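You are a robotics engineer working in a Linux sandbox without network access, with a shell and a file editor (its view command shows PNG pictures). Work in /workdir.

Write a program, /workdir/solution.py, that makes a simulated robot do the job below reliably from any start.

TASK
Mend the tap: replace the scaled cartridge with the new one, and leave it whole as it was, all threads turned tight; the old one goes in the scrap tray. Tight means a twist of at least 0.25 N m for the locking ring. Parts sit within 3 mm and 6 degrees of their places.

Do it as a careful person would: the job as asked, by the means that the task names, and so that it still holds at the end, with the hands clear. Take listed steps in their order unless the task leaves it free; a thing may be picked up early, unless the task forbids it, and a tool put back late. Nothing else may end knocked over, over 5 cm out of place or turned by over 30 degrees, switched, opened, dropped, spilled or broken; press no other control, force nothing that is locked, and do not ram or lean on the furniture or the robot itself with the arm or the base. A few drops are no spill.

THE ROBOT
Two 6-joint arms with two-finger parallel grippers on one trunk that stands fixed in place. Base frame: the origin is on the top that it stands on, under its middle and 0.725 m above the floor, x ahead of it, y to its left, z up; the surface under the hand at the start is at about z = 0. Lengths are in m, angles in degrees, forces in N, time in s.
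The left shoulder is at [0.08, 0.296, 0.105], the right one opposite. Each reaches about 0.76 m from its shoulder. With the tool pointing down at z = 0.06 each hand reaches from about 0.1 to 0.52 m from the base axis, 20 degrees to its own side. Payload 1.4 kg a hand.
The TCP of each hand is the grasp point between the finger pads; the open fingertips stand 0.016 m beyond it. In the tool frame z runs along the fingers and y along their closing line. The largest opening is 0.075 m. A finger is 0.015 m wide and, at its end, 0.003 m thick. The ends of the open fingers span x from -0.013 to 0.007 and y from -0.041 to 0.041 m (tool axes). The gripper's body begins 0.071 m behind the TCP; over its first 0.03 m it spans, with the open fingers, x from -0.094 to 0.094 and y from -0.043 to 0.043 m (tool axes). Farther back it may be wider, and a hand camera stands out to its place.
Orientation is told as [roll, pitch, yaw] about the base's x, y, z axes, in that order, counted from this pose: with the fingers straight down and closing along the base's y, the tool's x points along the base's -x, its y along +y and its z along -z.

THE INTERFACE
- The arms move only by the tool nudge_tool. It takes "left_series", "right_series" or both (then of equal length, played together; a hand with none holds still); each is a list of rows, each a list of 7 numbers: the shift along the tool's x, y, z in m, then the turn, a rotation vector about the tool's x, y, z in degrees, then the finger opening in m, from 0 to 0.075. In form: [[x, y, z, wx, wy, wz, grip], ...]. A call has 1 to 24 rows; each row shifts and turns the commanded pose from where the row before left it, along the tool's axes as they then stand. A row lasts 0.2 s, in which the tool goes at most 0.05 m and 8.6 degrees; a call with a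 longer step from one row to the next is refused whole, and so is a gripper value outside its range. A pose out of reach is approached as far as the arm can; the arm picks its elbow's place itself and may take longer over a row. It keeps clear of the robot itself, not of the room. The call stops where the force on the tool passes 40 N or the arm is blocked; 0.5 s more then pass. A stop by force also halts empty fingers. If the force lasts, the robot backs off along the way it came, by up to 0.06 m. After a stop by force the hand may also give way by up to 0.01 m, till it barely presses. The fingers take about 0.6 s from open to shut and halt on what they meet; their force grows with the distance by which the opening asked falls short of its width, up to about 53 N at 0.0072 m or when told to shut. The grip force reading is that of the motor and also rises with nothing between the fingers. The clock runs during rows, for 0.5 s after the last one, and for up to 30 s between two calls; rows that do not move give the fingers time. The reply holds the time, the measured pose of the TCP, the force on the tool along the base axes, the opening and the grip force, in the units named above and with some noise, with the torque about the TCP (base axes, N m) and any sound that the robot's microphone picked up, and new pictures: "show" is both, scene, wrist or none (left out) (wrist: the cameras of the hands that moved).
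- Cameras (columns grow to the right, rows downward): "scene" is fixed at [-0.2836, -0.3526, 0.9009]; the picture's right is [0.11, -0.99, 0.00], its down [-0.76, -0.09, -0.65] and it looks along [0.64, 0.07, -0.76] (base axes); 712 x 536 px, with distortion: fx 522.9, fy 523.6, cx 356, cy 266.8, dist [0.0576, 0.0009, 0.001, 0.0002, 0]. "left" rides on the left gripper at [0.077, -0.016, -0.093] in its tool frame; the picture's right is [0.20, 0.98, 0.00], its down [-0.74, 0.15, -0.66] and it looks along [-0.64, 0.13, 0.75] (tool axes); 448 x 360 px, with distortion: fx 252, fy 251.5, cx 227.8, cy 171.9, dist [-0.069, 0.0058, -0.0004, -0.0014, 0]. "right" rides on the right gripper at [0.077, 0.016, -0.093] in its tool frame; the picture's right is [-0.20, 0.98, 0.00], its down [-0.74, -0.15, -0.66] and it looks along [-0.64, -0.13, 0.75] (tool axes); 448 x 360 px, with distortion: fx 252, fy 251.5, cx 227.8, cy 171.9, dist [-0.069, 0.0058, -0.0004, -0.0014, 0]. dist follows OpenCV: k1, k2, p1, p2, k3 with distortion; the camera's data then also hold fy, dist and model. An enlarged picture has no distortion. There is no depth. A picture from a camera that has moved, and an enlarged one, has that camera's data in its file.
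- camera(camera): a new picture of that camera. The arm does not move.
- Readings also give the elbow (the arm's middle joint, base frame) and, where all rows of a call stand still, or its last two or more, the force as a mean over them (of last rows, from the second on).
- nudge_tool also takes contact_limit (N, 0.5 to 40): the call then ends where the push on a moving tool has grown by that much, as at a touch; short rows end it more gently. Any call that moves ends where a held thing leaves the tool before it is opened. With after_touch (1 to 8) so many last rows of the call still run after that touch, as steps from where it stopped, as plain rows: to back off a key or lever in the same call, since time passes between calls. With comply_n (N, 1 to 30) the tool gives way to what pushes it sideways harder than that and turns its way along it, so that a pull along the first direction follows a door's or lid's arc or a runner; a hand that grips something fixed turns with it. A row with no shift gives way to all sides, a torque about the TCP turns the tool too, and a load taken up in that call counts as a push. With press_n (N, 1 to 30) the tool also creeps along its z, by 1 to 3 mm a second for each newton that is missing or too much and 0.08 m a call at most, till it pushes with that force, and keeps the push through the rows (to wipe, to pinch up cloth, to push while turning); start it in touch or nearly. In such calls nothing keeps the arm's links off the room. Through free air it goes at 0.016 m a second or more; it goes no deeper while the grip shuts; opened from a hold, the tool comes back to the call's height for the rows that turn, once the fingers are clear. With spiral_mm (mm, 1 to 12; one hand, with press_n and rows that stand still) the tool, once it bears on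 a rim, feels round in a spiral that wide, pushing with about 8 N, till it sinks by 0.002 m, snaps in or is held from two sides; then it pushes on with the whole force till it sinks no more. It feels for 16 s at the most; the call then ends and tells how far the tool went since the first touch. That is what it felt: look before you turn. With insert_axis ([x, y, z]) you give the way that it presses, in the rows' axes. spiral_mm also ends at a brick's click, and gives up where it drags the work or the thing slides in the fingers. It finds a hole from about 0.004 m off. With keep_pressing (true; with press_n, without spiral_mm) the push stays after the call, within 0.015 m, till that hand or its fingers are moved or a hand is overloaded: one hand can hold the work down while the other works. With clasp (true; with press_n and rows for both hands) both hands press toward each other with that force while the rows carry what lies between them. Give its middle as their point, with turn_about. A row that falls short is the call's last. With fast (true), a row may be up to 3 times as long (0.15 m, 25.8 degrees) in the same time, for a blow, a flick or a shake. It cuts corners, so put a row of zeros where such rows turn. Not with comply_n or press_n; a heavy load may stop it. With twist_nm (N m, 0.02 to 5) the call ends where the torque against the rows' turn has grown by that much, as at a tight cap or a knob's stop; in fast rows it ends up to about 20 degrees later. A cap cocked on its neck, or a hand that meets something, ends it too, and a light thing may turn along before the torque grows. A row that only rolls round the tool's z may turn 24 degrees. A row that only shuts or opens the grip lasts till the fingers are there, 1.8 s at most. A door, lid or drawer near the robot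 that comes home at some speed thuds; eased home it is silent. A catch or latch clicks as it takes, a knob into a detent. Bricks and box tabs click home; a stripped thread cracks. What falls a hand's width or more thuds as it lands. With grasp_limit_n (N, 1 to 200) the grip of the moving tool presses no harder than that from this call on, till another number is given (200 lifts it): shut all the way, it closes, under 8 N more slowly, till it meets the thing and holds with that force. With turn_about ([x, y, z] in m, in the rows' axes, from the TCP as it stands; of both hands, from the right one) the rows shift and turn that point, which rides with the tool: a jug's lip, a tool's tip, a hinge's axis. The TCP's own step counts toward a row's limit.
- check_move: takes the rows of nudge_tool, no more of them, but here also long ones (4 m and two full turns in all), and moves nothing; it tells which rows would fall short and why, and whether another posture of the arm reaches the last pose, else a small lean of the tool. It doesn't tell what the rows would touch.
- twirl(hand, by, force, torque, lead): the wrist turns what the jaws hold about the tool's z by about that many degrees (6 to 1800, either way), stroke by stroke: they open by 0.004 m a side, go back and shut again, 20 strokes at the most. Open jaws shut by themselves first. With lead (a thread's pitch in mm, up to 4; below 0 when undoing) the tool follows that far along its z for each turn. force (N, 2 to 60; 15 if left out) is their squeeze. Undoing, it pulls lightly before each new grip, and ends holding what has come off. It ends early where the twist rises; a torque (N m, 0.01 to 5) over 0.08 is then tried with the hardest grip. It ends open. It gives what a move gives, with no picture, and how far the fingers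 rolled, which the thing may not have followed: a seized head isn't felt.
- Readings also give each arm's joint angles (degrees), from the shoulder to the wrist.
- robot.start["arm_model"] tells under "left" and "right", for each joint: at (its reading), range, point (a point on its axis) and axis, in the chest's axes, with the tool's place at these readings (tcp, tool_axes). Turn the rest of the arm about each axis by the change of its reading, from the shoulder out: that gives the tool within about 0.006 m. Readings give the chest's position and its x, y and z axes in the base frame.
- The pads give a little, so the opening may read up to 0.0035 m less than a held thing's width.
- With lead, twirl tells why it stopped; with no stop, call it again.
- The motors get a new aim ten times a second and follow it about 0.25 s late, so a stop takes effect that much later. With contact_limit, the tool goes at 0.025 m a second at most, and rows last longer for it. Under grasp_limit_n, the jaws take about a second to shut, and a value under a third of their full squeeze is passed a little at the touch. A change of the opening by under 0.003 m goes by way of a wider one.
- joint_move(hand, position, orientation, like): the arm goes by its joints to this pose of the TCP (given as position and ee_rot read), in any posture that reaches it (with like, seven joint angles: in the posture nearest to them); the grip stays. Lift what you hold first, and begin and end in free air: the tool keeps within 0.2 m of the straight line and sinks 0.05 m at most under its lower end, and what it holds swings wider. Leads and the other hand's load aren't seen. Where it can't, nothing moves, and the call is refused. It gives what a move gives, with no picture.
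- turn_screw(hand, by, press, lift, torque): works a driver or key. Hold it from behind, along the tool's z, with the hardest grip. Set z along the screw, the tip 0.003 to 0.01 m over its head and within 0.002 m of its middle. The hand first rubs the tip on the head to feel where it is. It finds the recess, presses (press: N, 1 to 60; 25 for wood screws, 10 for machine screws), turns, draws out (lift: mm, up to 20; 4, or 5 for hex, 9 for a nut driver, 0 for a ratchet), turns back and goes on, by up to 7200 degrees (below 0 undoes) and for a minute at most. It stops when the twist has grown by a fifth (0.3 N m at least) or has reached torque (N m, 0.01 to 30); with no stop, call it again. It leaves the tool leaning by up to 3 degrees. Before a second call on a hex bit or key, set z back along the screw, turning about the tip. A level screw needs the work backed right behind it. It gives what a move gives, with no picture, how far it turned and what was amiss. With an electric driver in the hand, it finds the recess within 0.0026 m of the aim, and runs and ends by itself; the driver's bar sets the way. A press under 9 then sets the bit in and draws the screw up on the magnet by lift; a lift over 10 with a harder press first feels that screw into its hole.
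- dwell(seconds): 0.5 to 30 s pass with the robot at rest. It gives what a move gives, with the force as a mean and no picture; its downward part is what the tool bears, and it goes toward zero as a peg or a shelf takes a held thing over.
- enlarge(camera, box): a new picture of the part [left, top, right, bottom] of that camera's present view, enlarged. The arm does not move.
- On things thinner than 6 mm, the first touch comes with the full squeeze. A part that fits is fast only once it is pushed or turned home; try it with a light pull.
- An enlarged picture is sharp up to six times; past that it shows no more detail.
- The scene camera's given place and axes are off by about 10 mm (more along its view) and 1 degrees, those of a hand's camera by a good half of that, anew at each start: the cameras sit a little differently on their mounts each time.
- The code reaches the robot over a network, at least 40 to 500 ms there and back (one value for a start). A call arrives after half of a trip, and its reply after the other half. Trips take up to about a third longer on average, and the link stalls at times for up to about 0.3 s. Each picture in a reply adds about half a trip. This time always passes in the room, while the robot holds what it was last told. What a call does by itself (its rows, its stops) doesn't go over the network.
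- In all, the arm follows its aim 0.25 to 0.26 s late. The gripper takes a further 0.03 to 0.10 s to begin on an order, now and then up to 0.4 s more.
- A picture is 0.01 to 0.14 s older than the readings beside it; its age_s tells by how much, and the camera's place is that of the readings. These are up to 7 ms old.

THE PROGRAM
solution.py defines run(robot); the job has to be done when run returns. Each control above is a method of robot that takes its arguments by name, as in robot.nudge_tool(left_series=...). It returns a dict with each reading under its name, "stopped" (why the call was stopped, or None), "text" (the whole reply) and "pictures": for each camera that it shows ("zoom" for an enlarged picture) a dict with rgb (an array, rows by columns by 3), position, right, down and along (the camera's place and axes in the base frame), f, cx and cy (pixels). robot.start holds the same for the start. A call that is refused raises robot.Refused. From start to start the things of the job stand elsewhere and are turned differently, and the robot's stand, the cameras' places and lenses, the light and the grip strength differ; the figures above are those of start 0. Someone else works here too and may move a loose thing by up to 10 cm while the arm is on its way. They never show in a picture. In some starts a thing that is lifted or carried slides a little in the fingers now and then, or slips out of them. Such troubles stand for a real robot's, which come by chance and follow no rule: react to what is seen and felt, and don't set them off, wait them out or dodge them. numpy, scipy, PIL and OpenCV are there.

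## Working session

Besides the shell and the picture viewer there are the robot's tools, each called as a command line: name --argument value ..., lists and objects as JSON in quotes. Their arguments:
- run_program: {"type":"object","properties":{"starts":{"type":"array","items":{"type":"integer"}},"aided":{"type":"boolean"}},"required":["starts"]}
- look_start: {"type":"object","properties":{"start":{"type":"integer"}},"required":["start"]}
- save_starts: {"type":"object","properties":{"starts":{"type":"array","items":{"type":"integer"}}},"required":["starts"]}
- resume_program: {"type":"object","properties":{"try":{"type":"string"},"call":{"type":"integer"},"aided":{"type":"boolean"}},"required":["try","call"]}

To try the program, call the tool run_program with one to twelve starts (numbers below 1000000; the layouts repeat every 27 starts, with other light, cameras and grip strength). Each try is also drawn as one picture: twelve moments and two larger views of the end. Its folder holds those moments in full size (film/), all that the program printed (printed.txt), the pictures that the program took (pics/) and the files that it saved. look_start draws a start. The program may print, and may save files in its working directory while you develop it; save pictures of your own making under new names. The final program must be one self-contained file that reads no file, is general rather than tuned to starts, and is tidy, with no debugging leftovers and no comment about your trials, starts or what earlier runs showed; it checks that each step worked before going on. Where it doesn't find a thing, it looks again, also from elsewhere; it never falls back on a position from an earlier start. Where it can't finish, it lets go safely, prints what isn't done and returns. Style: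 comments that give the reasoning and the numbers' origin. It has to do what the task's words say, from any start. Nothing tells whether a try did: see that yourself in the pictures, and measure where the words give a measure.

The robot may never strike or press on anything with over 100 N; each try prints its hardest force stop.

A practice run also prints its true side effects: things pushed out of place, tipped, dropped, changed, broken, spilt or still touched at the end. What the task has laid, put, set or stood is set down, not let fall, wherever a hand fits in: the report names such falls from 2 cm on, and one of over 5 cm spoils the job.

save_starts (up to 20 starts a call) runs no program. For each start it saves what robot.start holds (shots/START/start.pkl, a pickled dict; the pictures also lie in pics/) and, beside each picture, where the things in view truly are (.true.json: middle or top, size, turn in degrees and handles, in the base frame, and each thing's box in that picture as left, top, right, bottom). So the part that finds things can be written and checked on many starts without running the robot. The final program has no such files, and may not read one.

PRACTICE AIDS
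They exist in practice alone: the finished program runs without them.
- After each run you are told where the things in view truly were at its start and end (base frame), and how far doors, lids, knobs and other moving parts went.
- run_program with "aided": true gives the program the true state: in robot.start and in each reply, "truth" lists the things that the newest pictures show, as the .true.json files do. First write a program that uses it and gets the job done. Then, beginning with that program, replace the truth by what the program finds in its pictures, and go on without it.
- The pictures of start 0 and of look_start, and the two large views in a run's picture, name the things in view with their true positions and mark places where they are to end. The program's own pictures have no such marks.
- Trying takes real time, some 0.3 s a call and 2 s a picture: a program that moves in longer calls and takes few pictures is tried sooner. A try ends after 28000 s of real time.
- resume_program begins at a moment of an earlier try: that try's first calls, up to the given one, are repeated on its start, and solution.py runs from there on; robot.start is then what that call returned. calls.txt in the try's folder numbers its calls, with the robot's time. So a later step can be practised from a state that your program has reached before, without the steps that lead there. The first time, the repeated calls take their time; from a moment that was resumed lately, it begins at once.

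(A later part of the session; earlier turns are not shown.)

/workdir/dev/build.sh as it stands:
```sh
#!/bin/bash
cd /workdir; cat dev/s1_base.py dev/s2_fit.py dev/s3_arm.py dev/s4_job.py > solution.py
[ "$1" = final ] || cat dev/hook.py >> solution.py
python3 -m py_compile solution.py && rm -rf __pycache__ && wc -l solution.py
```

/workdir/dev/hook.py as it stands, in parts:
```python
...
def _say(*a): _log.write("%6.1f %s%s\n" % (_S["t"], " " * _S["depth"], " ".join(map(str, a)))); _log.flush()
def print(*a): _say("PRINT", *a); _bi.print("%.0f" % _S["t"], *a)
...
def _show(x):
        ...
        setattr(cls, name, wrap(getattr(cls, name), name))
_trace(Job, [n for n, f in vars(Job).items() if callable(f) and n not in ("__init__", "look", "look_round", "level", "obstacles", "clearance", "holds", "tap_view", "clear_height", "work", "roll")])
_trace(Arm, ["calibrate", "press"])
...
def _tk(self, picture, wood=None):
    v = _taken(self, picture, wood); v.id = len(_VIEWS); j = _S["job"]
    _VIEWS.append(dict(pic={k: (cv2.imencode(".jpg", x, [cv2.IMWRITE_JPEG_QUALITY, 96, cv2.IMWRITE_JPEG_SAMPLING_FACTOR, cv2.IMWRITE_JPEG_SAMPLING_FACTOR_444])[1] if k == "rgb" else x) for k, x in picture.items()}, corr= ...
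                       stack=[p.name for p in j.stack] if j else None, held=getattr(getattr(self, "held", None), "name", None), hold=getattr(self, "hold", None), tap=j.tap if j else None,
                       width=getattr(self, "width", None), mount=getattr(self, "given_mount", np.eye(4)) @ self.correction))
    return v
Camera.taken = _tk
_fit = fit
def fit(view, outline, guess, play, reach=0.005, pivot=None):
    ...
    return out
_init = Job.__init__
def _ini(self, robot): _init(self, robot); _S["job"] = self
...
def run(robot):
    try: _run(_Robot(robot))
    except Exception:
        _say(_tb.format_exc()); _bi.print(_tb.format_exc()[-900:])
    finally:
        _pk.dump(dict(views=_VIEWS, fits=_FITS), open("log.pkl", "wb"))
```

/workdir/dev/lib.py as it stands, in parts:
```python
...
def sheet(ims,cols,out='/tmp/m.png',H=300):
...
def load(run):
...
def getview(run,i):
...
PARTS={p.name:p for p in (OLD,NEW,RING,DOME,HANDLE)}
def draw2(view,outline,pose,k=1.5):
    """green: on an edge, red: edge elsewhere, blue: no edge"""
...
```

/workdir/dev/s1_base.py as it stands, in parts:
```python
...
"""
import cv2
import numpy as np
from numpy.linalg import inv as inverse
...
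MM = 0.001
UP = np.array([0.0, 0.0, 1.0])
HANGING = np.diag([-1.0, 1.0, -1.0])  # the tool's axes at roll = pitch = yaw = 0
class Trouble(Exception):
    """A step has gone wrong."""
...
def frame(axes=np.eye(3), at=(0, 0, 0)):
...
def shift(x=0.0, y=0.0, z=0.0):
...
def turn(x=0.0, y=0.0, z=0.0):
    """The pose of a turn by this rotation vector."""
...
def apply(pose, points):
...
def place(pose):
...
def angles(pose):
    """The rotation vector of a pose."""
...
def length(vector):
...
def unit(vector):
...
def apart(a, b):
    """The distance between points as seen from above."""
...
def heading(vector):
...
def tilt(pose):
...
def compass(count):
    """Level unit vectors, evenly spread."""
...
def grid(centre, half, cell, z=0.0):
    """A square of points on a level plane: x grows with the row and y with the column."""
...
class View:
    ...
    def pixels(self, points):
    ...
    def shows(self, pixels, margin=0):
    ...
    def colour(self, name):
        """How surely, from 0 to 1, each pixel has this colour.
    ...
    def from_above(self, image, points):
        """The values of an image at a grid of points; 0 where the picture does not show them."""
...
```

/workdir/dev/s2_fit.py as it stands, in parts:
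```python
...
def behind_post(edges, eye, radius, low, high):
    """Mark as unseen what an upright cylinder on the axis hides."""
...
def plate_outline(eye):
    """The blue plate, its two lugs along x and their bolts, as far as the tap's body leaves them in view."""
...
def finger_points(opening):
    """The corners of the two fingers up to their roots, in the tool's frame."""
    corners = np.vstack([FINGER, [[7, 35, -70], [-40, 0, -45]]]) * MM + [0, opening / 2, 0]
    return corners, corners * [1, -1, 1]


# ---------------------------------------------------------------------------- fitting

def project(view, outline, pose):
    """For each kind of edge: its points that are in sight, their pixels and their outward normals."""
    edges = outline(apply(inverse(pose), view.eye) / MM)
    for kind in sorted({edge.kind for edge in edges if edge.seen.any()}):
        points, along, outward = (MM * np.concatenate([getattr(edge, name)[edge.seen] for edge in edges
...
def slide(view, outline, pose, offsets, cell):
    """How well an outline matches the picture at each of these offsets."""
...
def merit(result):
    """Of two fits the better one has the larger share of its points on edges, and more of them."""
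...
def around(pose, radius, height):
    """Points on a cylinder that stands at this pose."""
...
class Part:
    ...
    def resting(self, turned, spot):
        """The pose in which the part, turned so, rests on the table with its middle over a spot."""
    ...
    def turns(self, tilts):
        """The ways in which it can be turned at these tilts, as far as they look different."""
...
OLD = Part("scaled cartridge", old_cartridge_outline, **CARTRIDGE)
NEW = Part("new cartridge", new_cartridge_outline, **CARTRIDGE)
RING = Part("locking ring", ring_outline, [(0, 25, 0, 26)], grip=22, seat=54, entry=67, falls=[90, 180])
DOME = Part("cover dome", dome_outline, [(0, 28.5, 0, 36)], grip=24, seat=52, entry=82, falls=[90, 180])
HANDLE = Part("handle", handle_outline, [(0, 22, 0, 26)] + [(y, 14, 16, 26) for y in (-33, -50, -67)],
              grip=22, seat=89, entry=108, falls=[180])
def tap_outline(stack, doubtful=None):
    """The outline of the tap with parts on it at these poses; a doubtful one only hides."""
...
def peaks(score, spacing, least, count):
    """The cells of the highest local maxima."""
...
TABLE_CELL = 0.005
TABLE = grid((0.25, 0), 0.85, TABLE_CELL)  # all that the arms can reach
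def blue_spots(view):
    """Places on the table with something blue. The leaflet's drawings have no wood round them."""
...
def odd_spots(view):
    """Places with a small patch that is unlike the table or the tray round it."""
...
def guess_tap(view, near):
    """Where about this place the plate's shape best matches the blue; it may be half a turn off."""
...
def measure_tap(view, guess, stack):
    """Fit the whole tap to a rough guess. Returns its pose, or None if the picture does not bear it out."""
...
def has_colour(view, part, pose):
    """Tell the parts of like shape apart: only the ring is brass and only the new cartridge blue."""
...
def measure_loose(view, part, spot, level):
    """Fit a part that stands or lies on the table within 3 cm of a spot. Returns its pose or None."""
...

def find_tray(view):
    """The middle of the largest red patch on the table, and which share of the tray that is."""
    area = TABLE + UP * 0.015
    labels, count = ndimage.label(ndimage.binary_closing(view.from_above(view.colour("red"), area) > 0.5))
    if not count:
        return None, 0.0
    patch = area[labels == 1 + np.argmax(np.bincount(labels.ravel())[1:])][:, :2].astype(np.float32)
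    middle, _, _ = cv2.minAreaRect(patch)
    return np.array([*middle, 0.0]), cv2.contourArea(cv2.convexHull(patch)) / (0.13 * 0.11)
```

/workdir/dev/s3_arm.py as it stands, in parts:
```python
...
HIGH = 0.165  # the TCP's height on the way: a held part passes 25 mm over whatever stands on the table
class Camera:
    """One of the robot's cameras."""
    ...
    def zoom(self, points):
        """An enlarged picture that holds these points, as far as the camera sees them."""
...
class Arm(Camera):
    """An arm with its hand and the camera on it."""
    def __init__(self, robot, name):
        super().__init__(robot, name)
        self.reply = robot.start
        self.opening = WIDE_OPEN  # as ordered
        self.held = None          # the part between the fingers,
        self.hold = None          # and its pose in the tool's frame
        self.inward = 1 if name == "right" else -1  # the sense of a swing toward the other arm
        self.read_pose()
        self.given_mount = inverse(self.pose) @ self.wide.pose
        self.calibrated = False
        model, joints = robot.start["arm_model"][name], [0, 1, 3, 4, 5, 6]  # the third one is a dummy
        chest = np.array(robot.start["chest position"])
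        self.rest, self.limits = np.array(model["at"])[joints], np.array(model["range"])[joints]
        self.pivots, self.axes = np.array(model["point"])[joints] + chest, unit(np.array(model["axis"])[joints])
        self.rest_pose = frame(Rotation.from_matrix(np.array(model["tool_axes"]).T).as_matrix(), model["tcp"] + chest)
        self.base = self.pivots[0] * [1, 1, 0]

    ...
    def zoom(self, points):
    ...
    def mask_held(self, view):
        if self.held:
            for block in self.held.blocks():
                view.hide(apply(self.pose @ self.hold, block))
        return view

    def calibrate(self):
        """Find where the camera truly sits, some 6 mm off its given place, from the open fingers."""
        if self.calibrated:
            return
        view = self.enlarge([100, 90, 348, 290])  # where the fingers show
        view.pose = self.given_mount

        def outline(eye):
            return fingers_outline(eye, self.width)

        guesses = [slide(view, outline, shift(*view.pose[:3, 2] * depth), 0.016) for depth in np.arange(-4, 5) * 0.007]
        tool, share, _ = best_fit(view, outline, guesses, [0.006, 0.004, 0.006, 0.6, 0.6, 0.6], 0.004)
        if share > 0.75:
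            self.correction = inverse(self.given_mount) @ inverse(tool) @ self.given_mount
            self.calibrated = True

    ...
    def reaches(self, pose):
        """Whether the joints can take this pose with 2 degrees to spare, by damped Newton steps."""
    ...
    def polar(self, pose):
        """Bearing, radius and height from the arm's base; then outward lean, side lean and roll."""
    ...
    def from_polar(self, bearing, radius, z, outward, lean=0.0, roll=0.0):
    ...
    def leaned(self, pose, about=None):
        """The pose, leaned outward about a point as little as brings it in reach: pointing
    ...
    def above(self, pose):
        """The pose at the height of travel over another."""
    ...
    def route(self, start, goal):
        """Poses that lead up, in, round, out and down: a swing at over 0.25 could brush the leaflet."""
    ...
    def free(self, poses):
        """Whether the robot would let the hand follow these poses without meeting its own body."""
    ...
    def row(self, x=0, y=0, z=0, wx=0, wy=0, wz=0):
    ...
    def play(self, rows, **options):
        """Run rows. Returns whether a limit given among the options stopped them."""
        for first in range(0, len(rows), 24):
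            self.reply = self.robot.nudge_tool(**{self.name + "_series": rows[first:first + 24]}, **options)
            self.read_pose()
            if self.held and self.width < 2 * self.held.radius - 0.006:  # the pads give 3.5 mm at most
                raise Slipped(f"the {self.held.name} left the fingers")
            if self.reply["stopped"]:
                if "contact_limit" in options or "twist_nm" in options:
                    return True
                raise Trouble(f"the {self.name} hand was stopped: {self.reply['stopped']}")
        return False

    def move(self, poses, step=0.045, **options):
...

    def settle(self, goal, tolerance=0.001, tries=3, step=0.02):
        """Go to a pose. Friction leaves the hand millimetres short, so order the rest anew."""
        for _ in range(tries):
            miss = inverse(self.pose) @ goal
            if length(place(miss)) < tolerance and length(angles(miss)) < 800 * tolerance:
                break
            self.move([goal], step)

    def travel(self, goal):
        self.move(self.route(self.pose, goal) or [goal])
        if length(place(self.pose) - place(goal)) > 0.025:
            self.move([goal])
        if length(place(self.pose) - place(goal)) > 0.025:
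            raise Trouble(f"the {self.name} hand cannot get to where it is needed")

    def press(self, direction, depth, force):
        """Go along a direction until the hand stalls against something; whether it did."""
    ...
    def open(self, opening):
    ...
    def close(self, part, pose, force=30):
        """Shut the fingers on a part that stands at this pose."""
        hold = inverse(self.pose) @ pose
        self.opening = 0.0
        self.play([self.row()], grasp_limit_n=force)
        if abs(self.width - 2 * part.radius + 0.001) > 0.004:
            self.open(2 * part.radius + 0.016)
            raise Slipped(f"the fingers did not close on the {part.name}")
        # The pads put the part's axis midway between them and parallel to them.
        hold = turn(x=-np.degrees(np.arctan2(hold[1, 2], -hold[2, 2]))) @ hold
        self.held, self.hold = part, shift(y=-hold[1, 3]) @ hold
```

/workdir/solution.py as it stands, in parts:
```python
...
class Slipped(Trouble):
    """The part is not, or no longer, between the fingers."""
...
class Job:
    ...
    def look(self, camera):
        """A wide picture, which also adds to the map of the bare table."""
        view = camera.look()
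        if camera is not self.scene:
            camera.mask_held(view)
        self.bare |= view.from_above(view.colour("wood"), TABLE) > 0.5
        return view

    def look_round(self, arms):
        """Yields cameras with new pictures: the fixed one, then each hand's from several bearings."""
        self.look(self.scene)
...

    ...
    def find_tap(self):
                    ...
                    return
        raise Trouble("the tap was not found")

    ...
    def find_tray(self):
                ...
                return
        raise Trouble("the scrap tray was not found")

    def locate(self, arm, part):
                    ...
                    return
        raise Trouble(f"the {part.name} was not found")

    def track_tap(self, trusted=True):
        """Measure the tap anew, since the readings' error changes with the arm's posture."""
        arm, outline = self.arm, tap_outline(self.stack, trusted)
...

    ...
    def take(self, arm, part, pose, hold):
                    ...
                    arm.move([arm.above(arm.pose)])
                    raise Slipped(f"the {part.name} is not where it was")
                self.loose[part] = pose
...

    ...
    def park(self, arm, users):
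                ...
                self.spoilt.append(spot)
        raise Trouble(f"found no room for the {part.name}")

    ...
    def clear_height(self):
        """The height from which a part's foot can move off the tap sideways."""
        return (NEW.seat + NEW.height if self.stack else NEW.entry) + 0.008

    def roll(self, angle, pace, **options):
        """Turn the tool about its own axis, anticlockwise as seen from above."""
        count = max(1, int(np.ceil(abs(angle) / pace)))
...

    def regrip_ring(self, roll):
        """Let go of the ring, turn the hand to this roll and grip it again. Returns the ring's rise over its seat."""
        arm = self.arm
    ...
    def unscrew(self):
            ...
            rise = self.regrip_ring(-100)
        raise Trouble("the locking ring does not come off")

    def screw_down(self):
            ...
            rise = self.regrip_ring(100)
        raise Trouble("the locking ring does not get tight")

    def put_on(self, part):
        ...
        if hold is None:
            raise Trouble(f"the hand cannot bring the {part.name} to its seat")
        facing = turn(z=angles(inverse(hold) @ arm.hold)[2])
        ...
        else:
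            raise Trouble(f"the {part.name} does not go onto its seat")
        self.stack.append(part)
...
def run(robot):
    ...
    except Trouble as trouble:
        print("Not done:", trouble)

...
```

```bash
cd /workdir; python3 - <<'E'
s=open('dev/s3_arm.py').read()
s=s.replace('''        self.hold = None          # and its pose in the tool's frame
''','''        self.hold = None          # its pose in the tool's frame,
        self.grasped = None       # and the opening at which they met it
        self.snaps = 0            # how many snaps were heard while this arm moved
''')
a=s.index("        guesses = [slide(view"); b=s.index("        if share > 0.75")
s=s[:a]+'''        guesses = [shift(*view.pose[:3, 2] * depth) for depth in np.arange(-4, 5) * 0.007]
        tool, share, _ = seek(view, outline, guesses, (0.016, 0.016, 0), [0.004, 0.004, 0.006, 0.6, 0.6, 0.6], view.pose)
'''+s[b:]
s=s.replace("self.held.blocks():","self.held.blocks:")
a=s.index("            if self.held and self.width <"); b=s.index("                if \"contact_limit\"")
s=s[:a]+'''            self.snaps += "snap" in self.reply["text"]
            # The pads give 3.5 mm at most.
            if self.held and (abs(self.width - self.grasped) > 0.004 or "left the tool" in self.reply["text"]):
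                raise Trouble(f"the {self.held.name} slipped")
            if self.reply["stopped"]:
'''+s[b:]
a=s.index("    def settle("); b=s.index("    def travel(")
s=s[:a]+'''    def settle(self, goal, tolerance=0.001, tries=3, step=0.02):
        """Go to a pose; whether that took a move. Friction leaves the hand short, so order the rest anew."""
        for done in range(tries):
            miss = inverse(self.pose) @ goal
            if length(place(miss)) < tolerance and length(angles(miss)) < 800 * tolerance:
                return done > 0
            self.move([goal], step)
        return True

    def rise(self, step, about, pace=0.008):
        """Go up by a step: straight at first, then leaning about a point as far as the reach requires."""
        goal = self.leaned(shift(*step) @ self.pose, about + step)
        self.move([shift(*step * 0.6) @ self.pose, goal], pace)
        self.settle(goal, 0.005, 1)

'''+s[b:]
a=s.index("            raise Slipped(f\"the fingers did")
s=s[:a]+'''            raise Trouble(f"the fingers did not close on the {part.name}")
        # The pads put the part's axis midway between them and parallel to them.
        axis = hold[:3, 2]
        hold = turn(*np.degrees(np.cross(axis, unit(axis * [1, 0, 1])))) @ hold
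        self.held, self.hold, self.grasped = part, shift(y=-apply(hold, part.middle)[1]) @ hold, self.width
'''
open('dev/s3_arm.py','w').write(s)
E
cat > dev/s4_job.py <<'E'


# ---------------------------------------------------------------------------- the job

MOST_LEAN = 40  # leaning farther, the gripper's body would come within 10 mm of the table


def swing(hold):
    """The angle from the fingers to the held part's axis; 0 when it is held from straight above."""
    return np.degrees(np.arctan2(hold[0, 2], -hold[2, 2]))


class Job:
    def __init__(self, robot):
        self.robot = robot
        self.scene = Camera(robot, "scene")
        self.arms = [Arm(robot, "right"), Arm(robot, "left")]  # the working arm comes first
        self.tap = None  # the tap's pose, as the working arm last saw it
        self.stack = {part: shift(z=part.seat) for part in (OLD, RING, DOME, HANDLE)}  # poses on the tap, from below
        self.loose = {}  # the poses of the parts on the table
        self.tray = None
        self.bare = np.zeros(TABLE.shape[:2], bool)  # where the table has been seen to be bare
        self.spoilt = []  # places that turned out to be of no use

    @property
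    def arm(self):
        return self.arms[0]

    def pose_of(self, part):
        return self.tap @ self.stack[part] if part in self.stack else self.loose[part]

    def place_of(self, part):
        """The point of the table under a part's middle."""
        return apply(self.pose_of(part), part.middle) * [1, 1, 0]

    def level(self, camera, point):
        """What is truly level, as a camera sees it over a point: the working arm's sag swings round with it."""
        if camera is not self.arm:
            return np.eye(4)
        sag = np.degrees(np.cross(UP, self.tap[:3, 2]))
        return turn(*apply(turn(z=heading(point - camera.base) - heading(place(self.tap) - camera.base)), sag))

    # ---- finding things

    def look(self, camera):
        """A wide picture, which also adds to the map of the bare table."""
        view = camera.look()
        if camera is not self.scene:
            camera.mask_held(view)
        self.bare |= view.from_above(view.colour("wood"), TABLE) > 0.5
        return view

    def look_round(self, arms):
        """Yields cameras with new pictures: the fixed one, then each hand's from several bearings."""
        self.look(self.scene)
        yield self.scene
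        for arm in arms:
            self.make_way(arm)
            for bearing in (0, 35, -40, 70) if arm is self.arm else (0, -40, 35):
                self.lookout(arm, bearing * arm.inward)
                for camera in (arm, self.scene):  # the arm that moved may have been in the scene camera's way
                    self.look(camera)
                    yield camera

    def lookout(self, arm, bearing):
        """Draw the hand in; from there its camera sees far across the table."""
        pose = arm.from_polar(bearing, 0.18, HIGH, 14)
        if length(place(pose) - place(arm.pose)) > 0.025:
            arm.travel(pose)
        if not arm.held:
            arm.calibrate()

    def make_way(self, arm):
        for other in self.arms:
            if other is not arm:
                self.lookout(other, 0)

    def hover(self, arm, point):
        """Look at a place from the height of travel; 6 cm short of it, it shows ahead of the fingertips."""
        self.make_way(arm)
        bearing, radius = arm.polar(shift(*point))[:2]
        for roll in (0, -60 * arm.inward, 60 * arm.inward):
            pose = arm.above(arm.from_polar(bearing, np.clip(radius - 0.06, 0.15, 0.5), HIGH, 10, 0, roll))
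            if arm.free(arm.route(arm.pose, pose)):
                arm.travel(pose)
                break
        else:
            self.lookout(arm, np.clip(bearing, -75, 75))
        if not arm.held:
            arm.calibrate()
        return self.look(arm)

    def see_tap(self, camera):
        for spot in blue_spots(camera.wide)[:3]:
            guess = guess_tap(camera.wide, spot)
            view = camera.zoom(np.vstack([around(guess, 0.085, 0), around(guess, 0.06, 0.115)]))
            pose = measure_tap(view, guess, self.stack)
            if pose is not None:
                return pose
        return None

    def find_tap(self):
        for camera in self.look_round(list(self.arms)):
            rough = self.see_tap(camera)
            if rough is not None:
                self.arms.sort(key=lambda arm: apart(arm.base, place(rough)))
                self.hover(self.arm, place(rough))
                self.tap = self.see_tap(self.arm)
                if self.tap is not None and self.arm.calibrated and self.see_on_tap(HANDLE) is not None:
                    return
        raise Trouble("the tap was not found")

    def find_tray(self):
        for camera in self.look_round(self.arms):
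            self.tray, share = find_tray(camera.wide)
            if share > 0.6:
                return
        raise Trouble("the scrap tray was not found")

    def see_loose(self, camera, part):
        """Look for a part in a camera's last wide picture, first where it was last; whether it is there."""
        spots = blue_spots(camera.wide) if part is NEW else odd_spots(camera.wide)
        if part in self.loose:
            last = self.place_of(part)
            spots = sorted(spots + [last], key=lambda spot: apart(spot, last))
        spots = [spot for spot in spots
                 if apart(spot, place(self.tap)) > 0.045 and camera.wide.shows(camera.wide.pixels(spot + UP * 0.02))]
        for spot in spots[:7]:
            view = camera.zoom(around(shift(*spot), 0.1 if part is HANDLE else 0.065, 0.04))
            pose = measure_loose(view, part, spot, self.level(camera, spot))
            if pose is not None and apart(place(pose), place(self.tap)) > 0.04:
                self.loose[part] = pose
                return True
        return False

    def search(self, part):
        """Search the whole table for a part."""
        if not any(self.see_loose(camera, part) for camera in self.look_round(self.arms)):
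            raise Trouble(f"the {part.name} was not found")

    def locate(self, arm, part):
        """Find a loose part from close by. It may have been moved, or have rolled away."""
        for _ in range(3):
            aim = self.place_of(part)
            self.hover(arm, aim)
            if not self.see_loose(arm, part):
                self.search(part)
            elif apart(aim, self.place_of(part)) < 0.06:
                return
        raise Trouble(f"the {arm.name} hand cannot see the {part.name}")

    def track_tap(self, doubtful=None):
        """Measure the tap anew, since the readings' error changes with the arm's posture."""
        arm = self.arm
        stack = self.stack if doubtful is None else {**self.stack, doubtful: shift(z=doubtful.seat)}
        view = arm.mask_held(arm.zoom(np.vstack([around(self.tap, 0.08, 0), around(self.tap, 0.035, 0.12)])))
        pose, share, count = seek(view, tap_outline(stack, doubtful), [self.tap], (0.014, 0.014, 0.01),
                                  [0.004] * 3 + [1] * 3, self.tap)
        if share < 0.45 or count < 25:
            raise Trouble("the tap is not to be seen where it was")
        self.tap = pose
        return view

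    def track_loose(self, arm, part):
        pose = self.loose[part]
        view = arm.zoom(apply(pose, part.middle + (part.points - part.middle) * 1.6))
        guesses = [pose @ turn(z=yaw) for yaw in ((0, -5, 5) if part is HANDLE else (0,))]
        pose, share, _ = seek(view, part.outline, guesses, [0.012] * 3, [0.003] * 3 + [1.2, 1.2, 3])
        if share < 0.4:
            raise Trouble(f"the {part.name} is not where it was")
        self.loose[part] = pose

    def track_held(self, arm):
        """Measure how the part sits in the fingers; whether it shows. It may have slid or swung about the pads."""
        part, play = arm.held, [0.002, 0.0005, 0.002, 0.7, 3, 3]
        view = arm.zoom(apply(arm.pose @ arm.hold, part.middle + (part.points - part.middle) * 1.6))
        found = fit(view, part.outline, arm.pose @ arm.hold, play, 0.002, arm.pose)
        guesses = [arm.pose @ turn(y=angle) @ arm.hold @ turn(z=yaw)
                   for angle in (0, -10, 10, -20, 20) for yaw in ((0, -6, 6) if part is HANDLE else (0,))]
        moved = seek(view, part.outline, guesses, (0.008, 0, 0.026), play, arm.pose)
        pose, share, _ = moved if merit(moved) > 1.15 * merit(found) else found
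        if share > 0.4:
            arm.hold = inverse(arm.pose) @ pose
        return share > 0.4

    def see_on_tap(self, part):
        """The pose on the tap of its top part, or None if it is not there."""
        view = self.track_tap(doubtful=part)

        def outline(eye):  # the tap's body hides a cartridge's foot
            return behind_post(part.outline(eye), eye, 22, -50, 20) if part in (OLD, NEW) else part.outline(eye)

        yaws = range(-12, 13, 4) if part is HANDLE else (0,)
        guesses = [self.tap @ shift(z=part.seat + 0.012) @ turn(z=yaw) for yaw in yaws]
        found = seek(view, outline, guesses, (0, 0, 0.016), [0.0006, 0.0006, 0.003, 0.7, 0.7, 4], self.tap)
        if found[1] < 0.5:  # it may have fallen there, and be caught askew on its way down
            guesses = [self.tap @ shift(z=part.entry) @ turn(*axis * angle) @ turned for axis in compass(6)
                       for angle in (8, 22) for turned in part.turns([0])[::2]]
            found = seek(view, outline, guesses, (0.009, 0.009, 0.018), [0.003] * 3 + [6] * 3, self.tap, 0.003)
        pose, share, count = found
        return inverse(self.tap) @ pose if share > 0.5 and count > 25 and has_colour(view, part, pose) else None

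    # ---- planning

    def obstacles(self, but):
        """Upright cylinders (x, y, radius, top) round the tap and all parts but one."""
        # The plate with its lugs, the body, the thread and the spout.
        posts = [(0, 68, 7), (0, 29, 52), (0, 22, 62)] + [(y, 17, 55) for y in (-40, -55, -70, -85)]
        blocks = [around(self.tap @ shift(y=y), radius, top) for y, radius, top in np.array(posts) * MM]
        for part in {*self.stack, *self.loose} - {but}:
            blocks += [apply(self.pose_of(part), block) for block in part.blocks]
        return np.array([[*block.mean(0)[:2], apart(block, block.mean(0)).max(), block[:, 2].max()] for block in blocks])

    def choose(self, arm, part, pose, holds, suits=lambda hold: True):
        """Of these holds, the best that suits and with which the arm can come down on a part at this pose."""
        things, ranked = self.obstacles(part), []
        floor = 0.0 if apart(place(pose), place(self.tap)) < 0.03 else apply(pose, part.points)[:, 2].min()
        for hold in holds:
            tool = pose @ inverse(hold)
            hand = apply(tool, hand_points(2 * part.radius + 0.014))
            gap = np.maximum(apart(hand[:, None], things) - things[:, 2], hand[:, None, 2] - things[:, 3]).min()
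            roll = abs(arm.polar(tool)[5])
            if roll < 112 and gap > 0.002 and hand[:, 2].min() > floor + 0.003:
                cost = abs(swing(hold)) / 8 + roll / 100 - min(gap, 0.012) / 0.008 - self.plate_in_view(arm, tool)
                ranked.append((cost, hold))
        ranked.sort(key=lambda entry: entry[0])
        for margin in (0.007, 0.002):  # what the closer look may still change
            usable = (hold for _, hold in ranked if arm.reaches(pose @ inverse(hold)) and suits(hold))
            for hold in islice(usable, 20):
                tool = pose @ inverse(hold)
                if arm.free(arm.route(arm.pose, tool) + [shift(*step * margin) @ tool for step in compass(4) - UP / 2]):
                    return hold
        return None

    def plate_in_view(self, arm, tool):
        """Which share of the plate's edge the camera sees of a hand at the tap; the spout hides some."""
        if apart(place(tool), place(self.tap)) > 0.03:
            return 0.0
        eye = apply(inverse(self.tap) @ tool, place(arm.given_mount)) / MM
        return sum(edge.seen.sum() for edge in plate_outline(eye)) / 168

    def holds(self, part):
        """Ways to hold a part where it is: the fingers close level across its axis, and lean along that."""
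        pose = self.pose_of(part)
        lowest = 0.021  # of the TCP, for the fingertips to clear the table at any lean
        along = part.grip if tilt(pose) < 45 else min(part.grip, 0.024) if tilt(pose) < 135 else part.height - lowest
        point = apply(pose, UP * along)
        point[2] = max(point[2], apply(pose, part.points)[:, 2].min() + lowest)
        for yaw in (60, 75, 90, 105, 120, 255, 270, 285) if part is HANDLE else range(0, 360, 15):  # clear of the lever
            for lean in range(-180, 180, 10):
                axes = (pose @ turn(z=yaw) @ turn(y=lean))[:3, :3] @ HANGING
                if axes[2, 2] < -np.cos(np.radians(MOST_LEAN + 5)) and abs(axes[2, 1]) < 0.2:
                    yield inverse(frame(axes, point)) @ pose

    def stances(self, arm, part, hold, spot, slack):
        """Poses of the tool in which a part, held so, rests at a spot within slack degrees.

        It stands upright if the hand can lean far enough. Else it is turned a quarter of the
        way there, and laid across the arm's line, so that the next grip can lean either way.
        """
        rest = next(rest for rest in (0, 90, -90, 180, -180) if abs(rest - swing(hold)) < MOST_LEAN + 15)
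        least = np.clip(rest - swing(hold), -MOST_LEAN, MOST_LEAN)
        for lean in np.arange(least, min(least + slack, MOST_LEAN + 4) + 0.1, 4):
            for roll in (90, -90, 0) if rest else (0, -45, 45, -90, 90):
                tool = self.level(arm, spot) @ turn(z=heading(spot - arm.base) + roll) @ turn(y=-lean) @ frame(HANGING)
                tool = part.resting(frame((tool @ hold)[:3, :3]), spot) @ inverse(hold)
                if arm.reaches(tool) and arm.reaches(shift(z=0.012) @ tool):
                    yield tool

    def free_spot(self, arms, part):
        """The best bare place within easy reach of these arms: roomy, far from the table's edge, near the tap."""
        room = ndimage.distance_transform_edt(self.bare) * TABLE_CELL
        things = self.obstacles(part)
        gap = (apart(TABLE[:, :, None], things) - things[:, 2]).min(2)
        gap = np.minimum(gap, apart(TABLE, (0, 0)) - 0.09)  # the mast, and the hand's own breadth
        gap = np.minimum(gap, apart(TABLE, self.tray) - 0.085)
        worth = np.minimum(gap, 0.1) + 0.7 * np.minimum(room, 0.09) - 0.15 * apart(TABLE, place(self.tap))
        for arm in arms:
            radius = apart(TABLE, arm.base)
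            worth -= 0.4 * np.abs(radius - 0.27) + (radius > 0.41) + (TABLE[..., 0] < arm.base[0] + 0.07)
        for spot in self.spoilt:
            worth -= apart(TABLE, spot) < 0.04
        for cell in peaks(np.where((gap > 0.055) & (room > 0.01), worth, -1), 5, -0.5, 1):
            return TABLE[cell]
        raise Trouble(f"found no room for the {part.name}")

    # ---- handling

    def upward(self, part):
        """The way along which a part is reached for and lifted."""
        return self.tap[:3, 2] if part in self.stack else UP

    def pick_up(self, arm, part, hold):
        """Come down round a part, measuring it anew on the way, grip it and lift it clear."""
        def measure():
            return self.track_tap() if part in self.stack else self.track_loose(arm, part)

        def over(height):
            pose = shift(*self.upward(part) * height) @ self.pose_of(part)
            return arm.leaned(pose @ inverse(hold), apply(pose, part.middle))

        arm.open(2 * part.radius + 0.015)
        # First the fingertips, 16 mm beyond the TCP, stop 8 mm over the part.
        clear = apply(self.pose_of(part), part.points)[:, 2].max() - over(0)[2, 3] + 0.024
        arm.travel(over(clear))
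        measure()
        for height, tolerance in ((clear, 0.005), (0.014, 0.003), (0, 0.001), (0, 0.001)):
            if arm.settle(over(height), tolerance, 2):
                measure()
        arm.close(part, self.pose_of(part), 50 if part is RING else 30)
        if part in self.stack:
            if part is RING and self.stack[RING][2, 3] < RING.seat + 0.008:
                self.unscrew()
            del self.stack[part]
            self.lift_off(self.clear_height())
        else:
            del self.loose[part]
            arm.rise(UP * 0.025, place(arm.pose))
        self.track_held(arm)

    def foot_height(self):
        """The height on the tap of the foot of the part in the working hand."""
        return (inverse(self.tap) @ self.arm.pose @ self.arm.hold)[2, 3]

    def clear_height(self):
        """The height from which a part's foot can move off the tap sideways."""
        return (NEW.seat + NEW.height if self.stack else NEW.entry) + 0.008

    def lift_off(self, height):
        self.arm.rise(self.tap[:3, 2] * max(height - self.foot_height(), 0), place(self.arm.pose @ self.arm.hold))

    def let_go(self, arm, up=UP):
        """Open the fingers and draw them up past the part's top. Returns where it was left."""
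        part, pose = arm.held, arm.pose @ arm.hold
        arm.open(2 * part.radius + 0.014)
        arm.rise(up * (apply(pose, part.points)[:, 2].max() - arm.pose[2, 3] + 0.026), place(pose), 0.015)
        return pose

    def set_down(self, arm, spot, ground):
        """Set the held part down at a spot, if the arm gets there and the ground there has this colour."""
        def stance():
            return next(self.stances(arm, part, arm.hold, spot, 12), None)

        part = arm.held
        tool = next((tool for tool in islice(self.stances(arm, part, arm.hold, spot, 12), 6)
                     if arm.free(arm.route(arm.pose, tool))), None)
        if tool is None:
            return False
        arm.travel(arm.above(tool))
        view, cells = self.look(arm), grid(spot, 0.045, 0.004)
        seen = view.shows(view.pixels(cells)) & (apart(cells, spot) < (0.045 if ground == "wood" else 0.025))
        if seen.sum() > 30 and view.from_above(view.colour(ground), cells)[seen].mean() < 0.8:
            return False
        for height in (0.035, 0.012):  # the table's height, by the arm's readings, is uncertain by 10 mm
            self.track_held(arm)
            pose = part.resting(frame((tool @ arm.hold)[:3, :3]), spot + UP * height)
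            goal = arm.leaned(pose @ inverse(arm.hold), place(pose))
            arm.travel(goal) if height > 0.02 else arm.settle(goal, 0.002, 2)
        if not arm.press(-UP, 0.05, 5):
            raise Trouble(f"found nothing to set the {part.name} on")
        self.loose[part] = self.let_go(arm)
        return True

    def park(self, arm, users):
        """Set the held part down on a free spot where these arms can take it."""
        self.make_way(arm)
        while True:
            spot = self.free_spot(users, arm.held)
            if self.set_down(arm, spot, "wood"):
                return
            self.spoilt.append(spot)

    def fetch(self, arm, part, suits=lambda hold: True):
        """Get a part into this hand in a hold that suits. If it lies badly for that, first put it better."""
        for _ in range(5):
            if part in self.stack:
                movers = [self.arm]
            else:  # beyond 0.5 a hand must lean so far that it has to take the part twice anyway
                movers = sorted(self.arms, key=lambda one: max(apart(one.base, self.place_of(part)), 0.5) + (one is not arm) * MM)
            for mover in movers:
                if part in self.stack:
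                    self.make_way(mover)
                else:
                    self.locate(mover, part)
                pose, holds = self.pose_of(part), list(self.holds(part))
                hold = self.choose(arm, part, pose, holds, suits) if mover is arm else None
                if hold is not None:
                    return self.pick_up(arm, part, hold)
                hold = self.choose(mover, part, pose, holds)
                if hold is not None:
                    self.pick_up(mover, part, hold)
                    self.park(mover, {mover, arm})
                    break
            else:
                break
        raise Trouble(f"the hands cannot get at the {part.name}")

    def put_on(self, part):
        """Bring the held part over its seat by sight, push it home and let go."""
        arm, up = self.arm, self.tap[:3, 2]
        yaws = [0] if part is HANDLE else range(0, 360, 15)
        hold = self.choose(arm, part, self.tap @ shift(z=part.seat), [arm.hold @ turn(z=-yaw) for yaw in yaws])
        if hold is None:
            raise Trouble(f"the hand cannot bring the {part.name} to its seat")
        facing = turn(z=angles(inverse(hold) @ arm.hold)[2])

        def over(height):
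            foot = self.tap @ shift(z=height) @ facing
            return arm.leaned(foot @ inverse(arm.hold), place(foot))

        def align(height, tolerance):
            if not self.track_held(arm):
                raise Trouble(f"the {part.name} is not to be seen in the fingers")
            self.track_tap()
            arm.settle(over(height), tolerance, 4, 0.01)

        arm.travel(over(self.clear_height() + 0.012))
        align(self.clear_height(), 0.0015)
        if part.entry + 0.015 < self.clear_height():
            arm.settle(over(part.entry + 0.008), 0.001, 2, 0.01)
        for _ in range(4):
            align(part.entry + 0.003, 0.0005)
            snaps, snap_fit = arm.snaps, part in (DOME, HANDLE)
            arm.press(-up, part.entry - part.seat + 0.015, 9 if snap_fit else 5)
            if snap_fit and arm.snaps == snaps and self.foot_height() < part.seat + 0.007:
                arm.press(-up, 0.01, 20)
            if self.foot_height() < part.seat + (0.0095 if part is RING else 0.003):  # the thread is 6 mm long
                break
            self.lift_off(part.entry + 0.006)
        else:
            raise Trouble(f"the {part.name} does not go onto its seat")
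        self.stack[part] = shift(z=self.foot_height() if part is RING else part.seat)
        if part is RING:
            self.screw_down()
        self.let_go(arm, up)

    # ---- the locking ring

    def roll(self, angle, pace, **options):
        """Turn the tool about its own axis, anticlockwise as seen from above."""
        count = max(1, int(np.ceil(abs(angle) / pace)))
        return self.arm.play([self.arm.row(wz=-angle / count)] * count, **options)

    def regrip_ring(self, roll):
        """Let go of the ring, turn the hand to this roll and grip it again. Returns the ring's rise over its seat."""
        arm = self.arm
        arm.open(0.068)
        self.roll(roll - arm.polar(arm.pose)[5], 23)
        seen = self.see_on_tap(RING)
        if seen is None:
            raise Trouble("the locking ring is not to be seen on the tap")
        self.stack[RING] = shift(z=seen[2, 3])
        pose = self.pose_of(RING)
        facing = heading(-(inverse(pose) @ arm.pose)[:3, 0])
        arm.settle(pose @ shift(z=RING.grip) @ turn(z=facing) @ frame(HANGING), 0.0015, 2)
        arm.close(RING, pose, 50)
        return seen[2, 3] - RING.seat

    def unscrew(self):
        """Turn the ring in strokes until it follows a light pull. Each lifts it 0.8 mm, and it is free at 6."""
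        arm = self.arm
        rise = self.stack[RING][2, 3] - RING.seat
        for _ in range(14):
            self.roll(100 - arm.polar(arm.pose)[5], 12)
            if rise > 0.005 and not arm.press(self.tap[:3, 2], 0.01, 7):
                return
            rise = self.regrip_ring(-100)
        raise Trouble("the locking ring does not come off")

    def screw_down(self):
        """Turn the ring in strokes until the twist rises, and does so again at once with a fresh grip.

        Friction in the wrist shows as up to 0.15 N m, so a rise of 0.45 leaves over 0.25 on the ring.
        """
        arm, stopped = self.arm, False
        for _ in range(20):
            rise, proof = self.regrip_ring(100), stopped
            arm.play([arm.row(z=0.003)])  # a light push, for the thread to catch
            angle = 30 if proof else 200 if rise > 0.0015 else 120  # slower near the end: a stop takes 0.25 s
            stopped = self.roll(-angle, angle / 23.9, twist_nm=0.45)
            if stopped and proof:
                return
        raise Trouble("the locking ring does not get tight")

    # ---- the steps

    def strip(self, part):
        self.fetch(self.arm, part, self.coaxial if part is RING else lambda hold: True)
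        self.park(self.arm, [self.arm])

    @staticmethod
    def coaxial(hold):
        return abs(swing(hold)) < 5

    def scrap(self, part):
        """Set the scaled cartridge down in the tray, and see that it is there."""
        def aim():  # the tray's floor leaves 35 mm of play; at the edge of the reach use some of it
            inward = arm.base - self.tray
            return self.tray + unit(inward) * np.clip(length(inward) - 0.5, 0, 0.015) + UP * 0.004

        def see_tray(view):
            middle, share = find_tray(view)
            if share > 0.6:
                self.tray = middle
            return share > 0.6

        arm = min(self.arms, key=lambda one: apart(one.base, self.tray))
        self.fetch(arm, part, lambda hold: any(True for _ in self.stances(arm, part, hold, aim(), 4)))
        for _ in range(3):
            if not see_tray(self.hover(arm, self.tray)):
                self.find_tray()
            elif self.set_down(arm, aim(), "red"):
                break
        else:
            raise Trouble(f"the {part.name} cannot be brought to the tray")
        self.locate(arm, part)
        see_tray(arm.wide)
        if apart(self.place_of(part), self.tray) > 0.055:
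            raise Trouble(f"the {part.name} is not in the tray")

    def refit(self, part):
        """Put a part on the tap, and see that it sits well within the 3 mm and 6 degrees allowed."""
        def suits(hold):
            tool = self.tap @ shift(z=part.seat) @ inverse(hold)
            return abs(swing(hold)) < 12 and (part is not HANDLE or self.arm.reaches(shift(z=0.02) @ tool))

        self.fetch(self.arm, part, suits)
        self.put_on(part)
        seen = self.see_on_tap(part)
        if seen is None or abs(seen[2, 3] - part.seat) > 0.002 or length(angles(seen)) > 4:
            raise Trouble(f"the {part.name} does not sit in its place")
        self.stack[part] = shift(z=part.seat)

    def recover(self, part):
        """Free the hands after a trouble, and find out whether the part is on the tap."""
        for arm in self.arms:
            near_tap = arm is self.arm and apart(place(arm.pose), place(self.tap)) < 0.05
            if arm.held and part not in self.stack:
                # A cartridge that slides is caught by its neck or stem; other parts have no thinner place.
                if arm.width > (0.006 if part in (OLD, NEW) else 2 * part.radius - 0.008):
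                    arm.grasped = arm.width
                    if near_tap:
                        self.lift_off(self.clear_height() + 0.01)
                    self.track_held(arm)
                    return self.park(arm, [arm])
                self.loose[part] = shift(*place(arm.pose)[:2])
            if arm.held or arm.pose[2, 3] < HIGH - 0.025:
                arm.open(max(arm.opening, 2 * part.radius + 0.014))
                arm.rise(UP * np.clip(0.14 - arm.pose[2, 3], 0, 0.06), place(arm.pose), 0.015)
        if apart(self.place_of(part), place(self.tap)) < 0.1:
            self.hover(self.arm, place(self.tap))
            self.loose[part] = self.pose_of(part)
            self.stack.pop(part, None)
            seen = self.see_on_tap(part)
            if seen is not None:
                self.stack[part] = seen
                del self.loose[part]

    def insist(self, step, part):
        """Do a step; after a trouble, take stock and do it again."""
        for tries in range(6):
            try:
                if tries:
                    self.recover(part)
                return step(part)
            except (Trouble, self.robot.Refused) as trouble:
                print(f"Trouble: {trouble}.")
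        self.recover(part)
        raise Trouble(f"gave up on the {part.name}")

    def work(self):
        self.find_tap()
        self.search(NEW)
        self.find_tray()
        for part in (HANDLE, DOME, RING):
            self.insist(self.strip, part)
        self.insist(self.scrap, OLD)
        for part in (NEW, RING, DOME, HANDLE):
            self.insist(self.refit, part)
        self.lookout(self.arm, 0)


def run(robot):
    job = Job(robot)
    try:
        job.work()
        print("Done.")
    except Trouble as trouble:
        print("Not done:", trouble)
E
python3 - <<'E'
s=open('/workdir/dev/s1_base.py').read()
s=s.replace('"""\nimport cv2','"""\nfrom itertools import islice\n\nimport cv2')
open('/workdir/dev/s1_base.py','w').write(s)
s=open('/workdir/dev/s2_fit.py').read()
s=s.replace('''    return corners, corners * [1, -1, 1]
''','''    return corners, corners * [1, -1, 1]


def hand_points(opening):
    """Points on the fingers, on the gripper's body and on the camera, in the tool's frame."""
    fingers = [np.vstack([corners, (corners + np.roll(corners, 1, 0))[[1, 4, 5]] / 2]) for corners in finger_points(opening)]
    body = [[x, y, z] for x in np.linspace(-0.094, 0.094, 7) for y in (-0.043, 0, 0.043) for z in (-0.071, -0.101)]
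    return np.vstack([*fingers, body])
''')
open('/workdir/dev/s2_fit.py','w').write(s)
s=open('/workdir/dev/hook.py').read()
s=s.replace('''("__init__", "look", "look_round", "level", "obstacles", "clearance", "holds", "tap_view", "clear_height", "work", "roll")''','''("__init__", "look", "look_round", "level", "obstacles", "holds", "stances", "plate_in_view", "clear_height", "foot_height", "work", "roll", "pose_of", "place_of", "upward", "coaxial", "make_way", "insist")''')
a=s.index('_fit = fit'); b=s.index('_init = Job')
s=s[:a]+'''_fit = fit; _seek = seek
def _note(tag, view, outline, guess, out):
    d = inverse(guess) @ out[0]
    _say(f"{tag} v{view.id} {outline.__name__[:-8]} {out[1]:.2f}/{out[2]} moved {place(d) * 1000}{angles(d)} -> {_show(out[0])}")
    _FITS.append(dict(v=view.id, name=outline.__name__, guess=guess, pose=out[0], share=out[1], count=out[2], where=list(_S.get("stack", [])), px=[p[2].astype(np.float16) for p in project(view, outline, out[0])]))
def fit(view, outline, guess, *a, **k):
    out = _fit(view, outline, guess, *a, **k)
    if not _S.get("seeking"): _note("fit", view, outline, guess, out)
    return out
def seek(view, outline, guesses, *a, **k):
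    _S["seeking"] = True
    try: out = _seek(view, outline, guesses, *a, **k)
    finally: _S["seeking"] = False
    _note("seek", view, outline, guesses[0], out)
    return out
'''+s[b:]
s=s.replace("stack=[p.name for p in j.stack] if j else None","stack={p.name: T for p, T in j.stack.items()} if j else None")
s=s.replace('''    except Exception:
        _say(_tb''','''    except Exception:
        _say("CRASH"); _say(_tb''')
open('/workdir/dev/hook.py','w').write(s)
E
dev/build.sh; python3 -m pyflakes solution.py 2>/dev/null | head
```

```text
1571 solution.py
```

```bash
cd /workdir; python3 - <<'E'
def rep(s,a,b):
    assert s.count(a)==1,(s.count(a),a)
    return s.replace(a,b)
s=open('dev/s4_job.py').read()
s=rep(s,'''        self.spoilt = []  # places that turned out to be of no use
''','')
s=rep(s,'''                if self.tap is not None and self.arm.calibrated and self.see_on_tap(HANDLE) is not None:
                    return
''','''                with suppress(Trouble):  # the handle must show, or the tap may be half a turn off
                    if self.tap is not None and self.arm.calibrated and self.see_on_tap(HANDLE) is not None:
                        return
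''')
s=rep(s,'''    def find_tray(self):
        for camera in self.look_round(self.arms):
            self.tray, share = find_tray(camera.wide)
            if share > 0.6:
                return
        raise Trouble("the scrap tray was not found")
''','''    def see_tray(self, view, least):
        """Note the tray's place if at least this share of it shows; whether it does."""
        middle, share = measure_tray(view)
        if share > least:
            self.tray = middle
        return share > least

    def find_tray(self):
        if not any(self.see_tray(camera.wide, 0.6) for camera in self.look_round(self.arms)):
            raise Trouble("the scrap tray was not found")
''')
s=rep(s,"def free_spot(self, arms, part):","def free_spot(self, arms, part, spoilt):")
s=rep(s,"for spot in self.spoilt:","for spot in spoilt:")
s=rep(s,'''        self.make_way(arm)
        while True:
            spot = self.free_spot(users, arm.held)
            if self.set_down(arm, spot, "wood"):
                return
            self.spoilt.append(spot)
''','''        self.make_way(arm)
        tried = []
        while not tried or not self.set_down(arm, tried[-1], "wood"):
            tried.append(self.free_spot(users, arm.held, tried))
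''')
s=rep(s,'''        def stance():
            return next(self.stances(arm, part, arm.hold, spot, 12), None)

''','''        def over(height):
            self.track_held(arm)
            pose = part.resting(frame((tool @ arm.hold)[:3, :3]), spot + UP * height)
            return arm.leaned(pose @ inverse(arm.hold), place(pose))

''')
a=s.index("        for height in (0.035, 0.012):"); b=s.index("        if not arm.press(-UP")
s=s[:a]+'''        arm.travel(over(0.03))
        arm.settle(over(0.012), 0.002, 2)  # the table's height, by the arm's readings, is uncertain by 10 mm
'''+s[b:]
s=rep(s,'''        self.loose[part] = self.let_go(arm)
''','''        self.loose[part] = arm.pose @ arm.hold
        self.let_go(arm)
''')
s=rep(s,''' Returns where it was left."""''','"""')
s=rep(s,'''place(pose), 0.015)
        return pose
''','''place(pose), 0.015)
''')
s=rep(s,'''        rise = self.stack[RING][2, 3] - RING.seat
        for _ in range(14):
            self.roll(100 - arm.polar(arm.pose)[5], 12)
            if rise > 0.005 and not arm.press(self.tap[:3, 2], 0.01, 7):
                return
            rise = self.regrip_ring(-100)
''','''        for stroke in range(14):
            rise = self.regrip_ring(-100)
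            self.roll(200, 12)
            if (rise > 0.005 or stroke > 6) and not arm.press(self.tap[:3, 2], 0.01, 7):
                return
''')
s=rep(s,'''self.fetch(self.arm, part, self.coaxial if part is RING else lambda hold: True)''','self.fetch(self.arm, part)')
s=rep(s,'''    @staticmethod
    def coaxial(hold):
        return abs(swing(hold)) < 5

''','')
s=rep(s,'''        def see_tray(view):
            middle, share = find_tray(view)
            if share > 0.6:
                self.tray = middle
            return share > 0.6

''','')
s=rep(s,'''            if not see_tray(self.hover(arm, self.tray)):
                self.find_tray()
            elif self.set_down(arm, aim(), "red"):
                break
''','''            self.see_tray(self.hover(arm, self.tray), 0.75)
            if self.set_down(arm, aim(), "red"):
                break
            self.find_tray()
''')
s=rep(s,"        see_tray(arm.wide)\n","        self.see_tray(arm.wide, 0.6)\n")
s=rep(s,'''                # A cartridge that slides is caught by its neck or stem; other parts have no thinner place.
                if arm.width > (0.006 if part in (OLD, NEW) else 2 * part.radius - 0.008):
                    arm.grasped = arm.width
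''','''                # A cartridge that slides is caught by its neck or stem; other parts have no thinner place.
                if arm.still_holds(0.006 if part in (OLD, NEW) else 2 * part.radius - 0.008):
''')
s=rep(s,"            if arm.held or arm.pose[2, 3] < HIGH - 0.025:","            if arm.opening == 0 or arm.pose[2, 3] < HIGH - 0.025:")
open('dev/s4_job.py','w').write(s)
s=open('dev/s3_arm.py').read()
s+='''
    def still_holds(self, least):
        """After a slip, let the fingers close on what is left; whether that is at least this wide."""
        part, self.held = self.held, None
        self.play([self.row()] * 5)
        if self.width > least:
            self.held, self.grasped = part, self.width
        return self.held is not None
'''
open('dev/s3_arm.py','w').write(s)
s=open('dev/s2_fit.py').read()
s=rep(s,"def find_tray(view)","def measure_tray(view)")
s=rep(s,"Points on the fingers, on the gripper's body and on the camera, in","Points on the fingers and on the gripper's body, in")
open('dev/s2_fit.py','w').write(s)
s=open('dev/s1_base.py').read()
s=rep(s,"from itertools","from contextlib import suppress\nfrom itertools")
open('dev/s1_base.py','w').write(s)
E
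dev/build.sh
cat > dev/u5.py <<'E'
# offline: calibrate fingers, see_on_tap with part present / absent
exec(open('/workdir/dev/lib.py').read())
for f in ('s3_arm','s4_job'): exec(compile(open(f'/workdir/dev/{f}.py').read(),f,'exec'))
import os,collections
class A:
    held=None
    def zoom(s,p): return s.v
    def mask_held(s,v): return v
_seek=seek;last=[]
def seek(*a,**k):
    r=_seek(*a,**k);last.append(r[1]);return r
R=collections.defaultdict(list)
for run in ['014_start1','014_start4','014_start7','014_start14','014_start2']:
    L=load(run);seen=set()
    for i,e in enumerate(L['views']):
        if e['where'][-1]!='track_tap' or e['held']: continue
        key=(tuple(e['stack']),e['where'][-2])
        if key in seen: continue
        seen.add(key)
        j=Job.__new__(Job);a=A();a.v=getview(run,i);j.arms=[a];j.tap=e['tap'];st=[PARTS[n] for n in e['stack']]
        nxt={OLD:RING,NEW:RING,RING:DOME,DOME:HANDLE}.get(st[-1])
        for part,there in ((st[-1],1),(nxt,0)):
            if part is None: continue
            j.stack={p:shift(z=p.seat) for p in st if p is not part};last.clear();t=time.time()
            try: P=j.see_on_tap(part)
            except Trouble as x: P=None
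            R[part.name,there].append('/'.join('%.2f'%s for s in last[1:])+('' if P is None else '(%.1f,%.0f)'%((P[2,3]-part.seat)*1000,length(angles(P)))))
for k,v in R.items(): print(k,*v)
E
time python3 dev/u5.py
```

```text
1569 solution.py
('handle', 1) 0.76(0.1,0) 0.90(-0.5,0) 0.91(0.7,0) 0.77(0.0,0) 0.73(0.0,0)
('cover dome', 1) 0.48/0.37 0.50 0.43/0.36 0.47/0.35 0.48/0.34 0.45/0.32 0.43/0.37 0.55(0.9,0) 0.43/0.34 0.45/0.37
('handle', 0) 0.20/0.49 0.15/0.30 0.17/0.41 0.21/0.25 0.23/0.46 0.22/0.42 0.20/0.36 0.16/0.31 0.17/0.53(0.2,24) 0.17/0.56(-0.7,24)
('locking ring', 1) 0.53(-0.2,0) 0.68(0.8,1) 0.59(5.0,1) 0.64(-0.1,1) 0.60(0.5,1) 0.61(4.9,0) 0.72(-0.4,1) 0.64(0.4,1) 0.55(4.4,1) 0.49/0.61(-0.6,1) 0.63(0.0,1) 0.65(5.2,1) 0.65(-0.4,1) 0.57(0.7,0) 0.73(5.0,1)
('cover dome', 0) 0.30/0.30 0.40/0.35 0.44/0.35 0.32/0.30 0.34/0.40 0.45/0.31 0.31/0.34 0.41/0.31 0.44/0.31 0.31/0.30 0.39/0.35 0.41/0.36 0.31/0.31 0.30/0.35 0.55
('scaled cartridge', 1) 0.75(-0.5,0) 0.72(0.2,0) 0.71(1.1,0) 0.75(0.1,0) 0.91(0.1,0)
('locking ring', 0) 0.24/0.41 0.25/0.49 0.24/0.38 0.22/0.36 0.27/0.40 0.21/0.34 0.24/0.46 0.24/0.41 0.26/0.36 0.24/0.41
('new cartridge', 1) 0.92(0.4,0) 0.91(0.8,0) 0.87(0.4,0) 0.94(0.3,0) 0.91(0.4,0)
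real	2m1.832s
user	2m0.063s
sys	0m1.364s
```

```bash
cd /workdir; cat > dev/u6.py <<'E'
exec(open('/workdir/dev/lib.py').read())
ims=[]
for run,i,part in [('014_start4',17,DOME),('014_start4',91,DOME),('014_start1',89,DOME),('014_start4',23,RING),('014_start4',78,RING),('014_start4',23,DOME)]:
    v=getview(run,i);T=[f for f in load(run)['fits'] if f['v']==i][0]['pose']
    P,sh,c=seek(v,part.outline,[T@shift(z=part.seat)],(0,0,.004),[.0006,.0006,.003,.7,.7,4],T)
    ims.append((draw2(v,part.outline,P),f'{run} v{i} {sh:.2f}'))
sheet(ims,3,H=420)
E
python3 dev/u6.py
```

```text
(no output)
```

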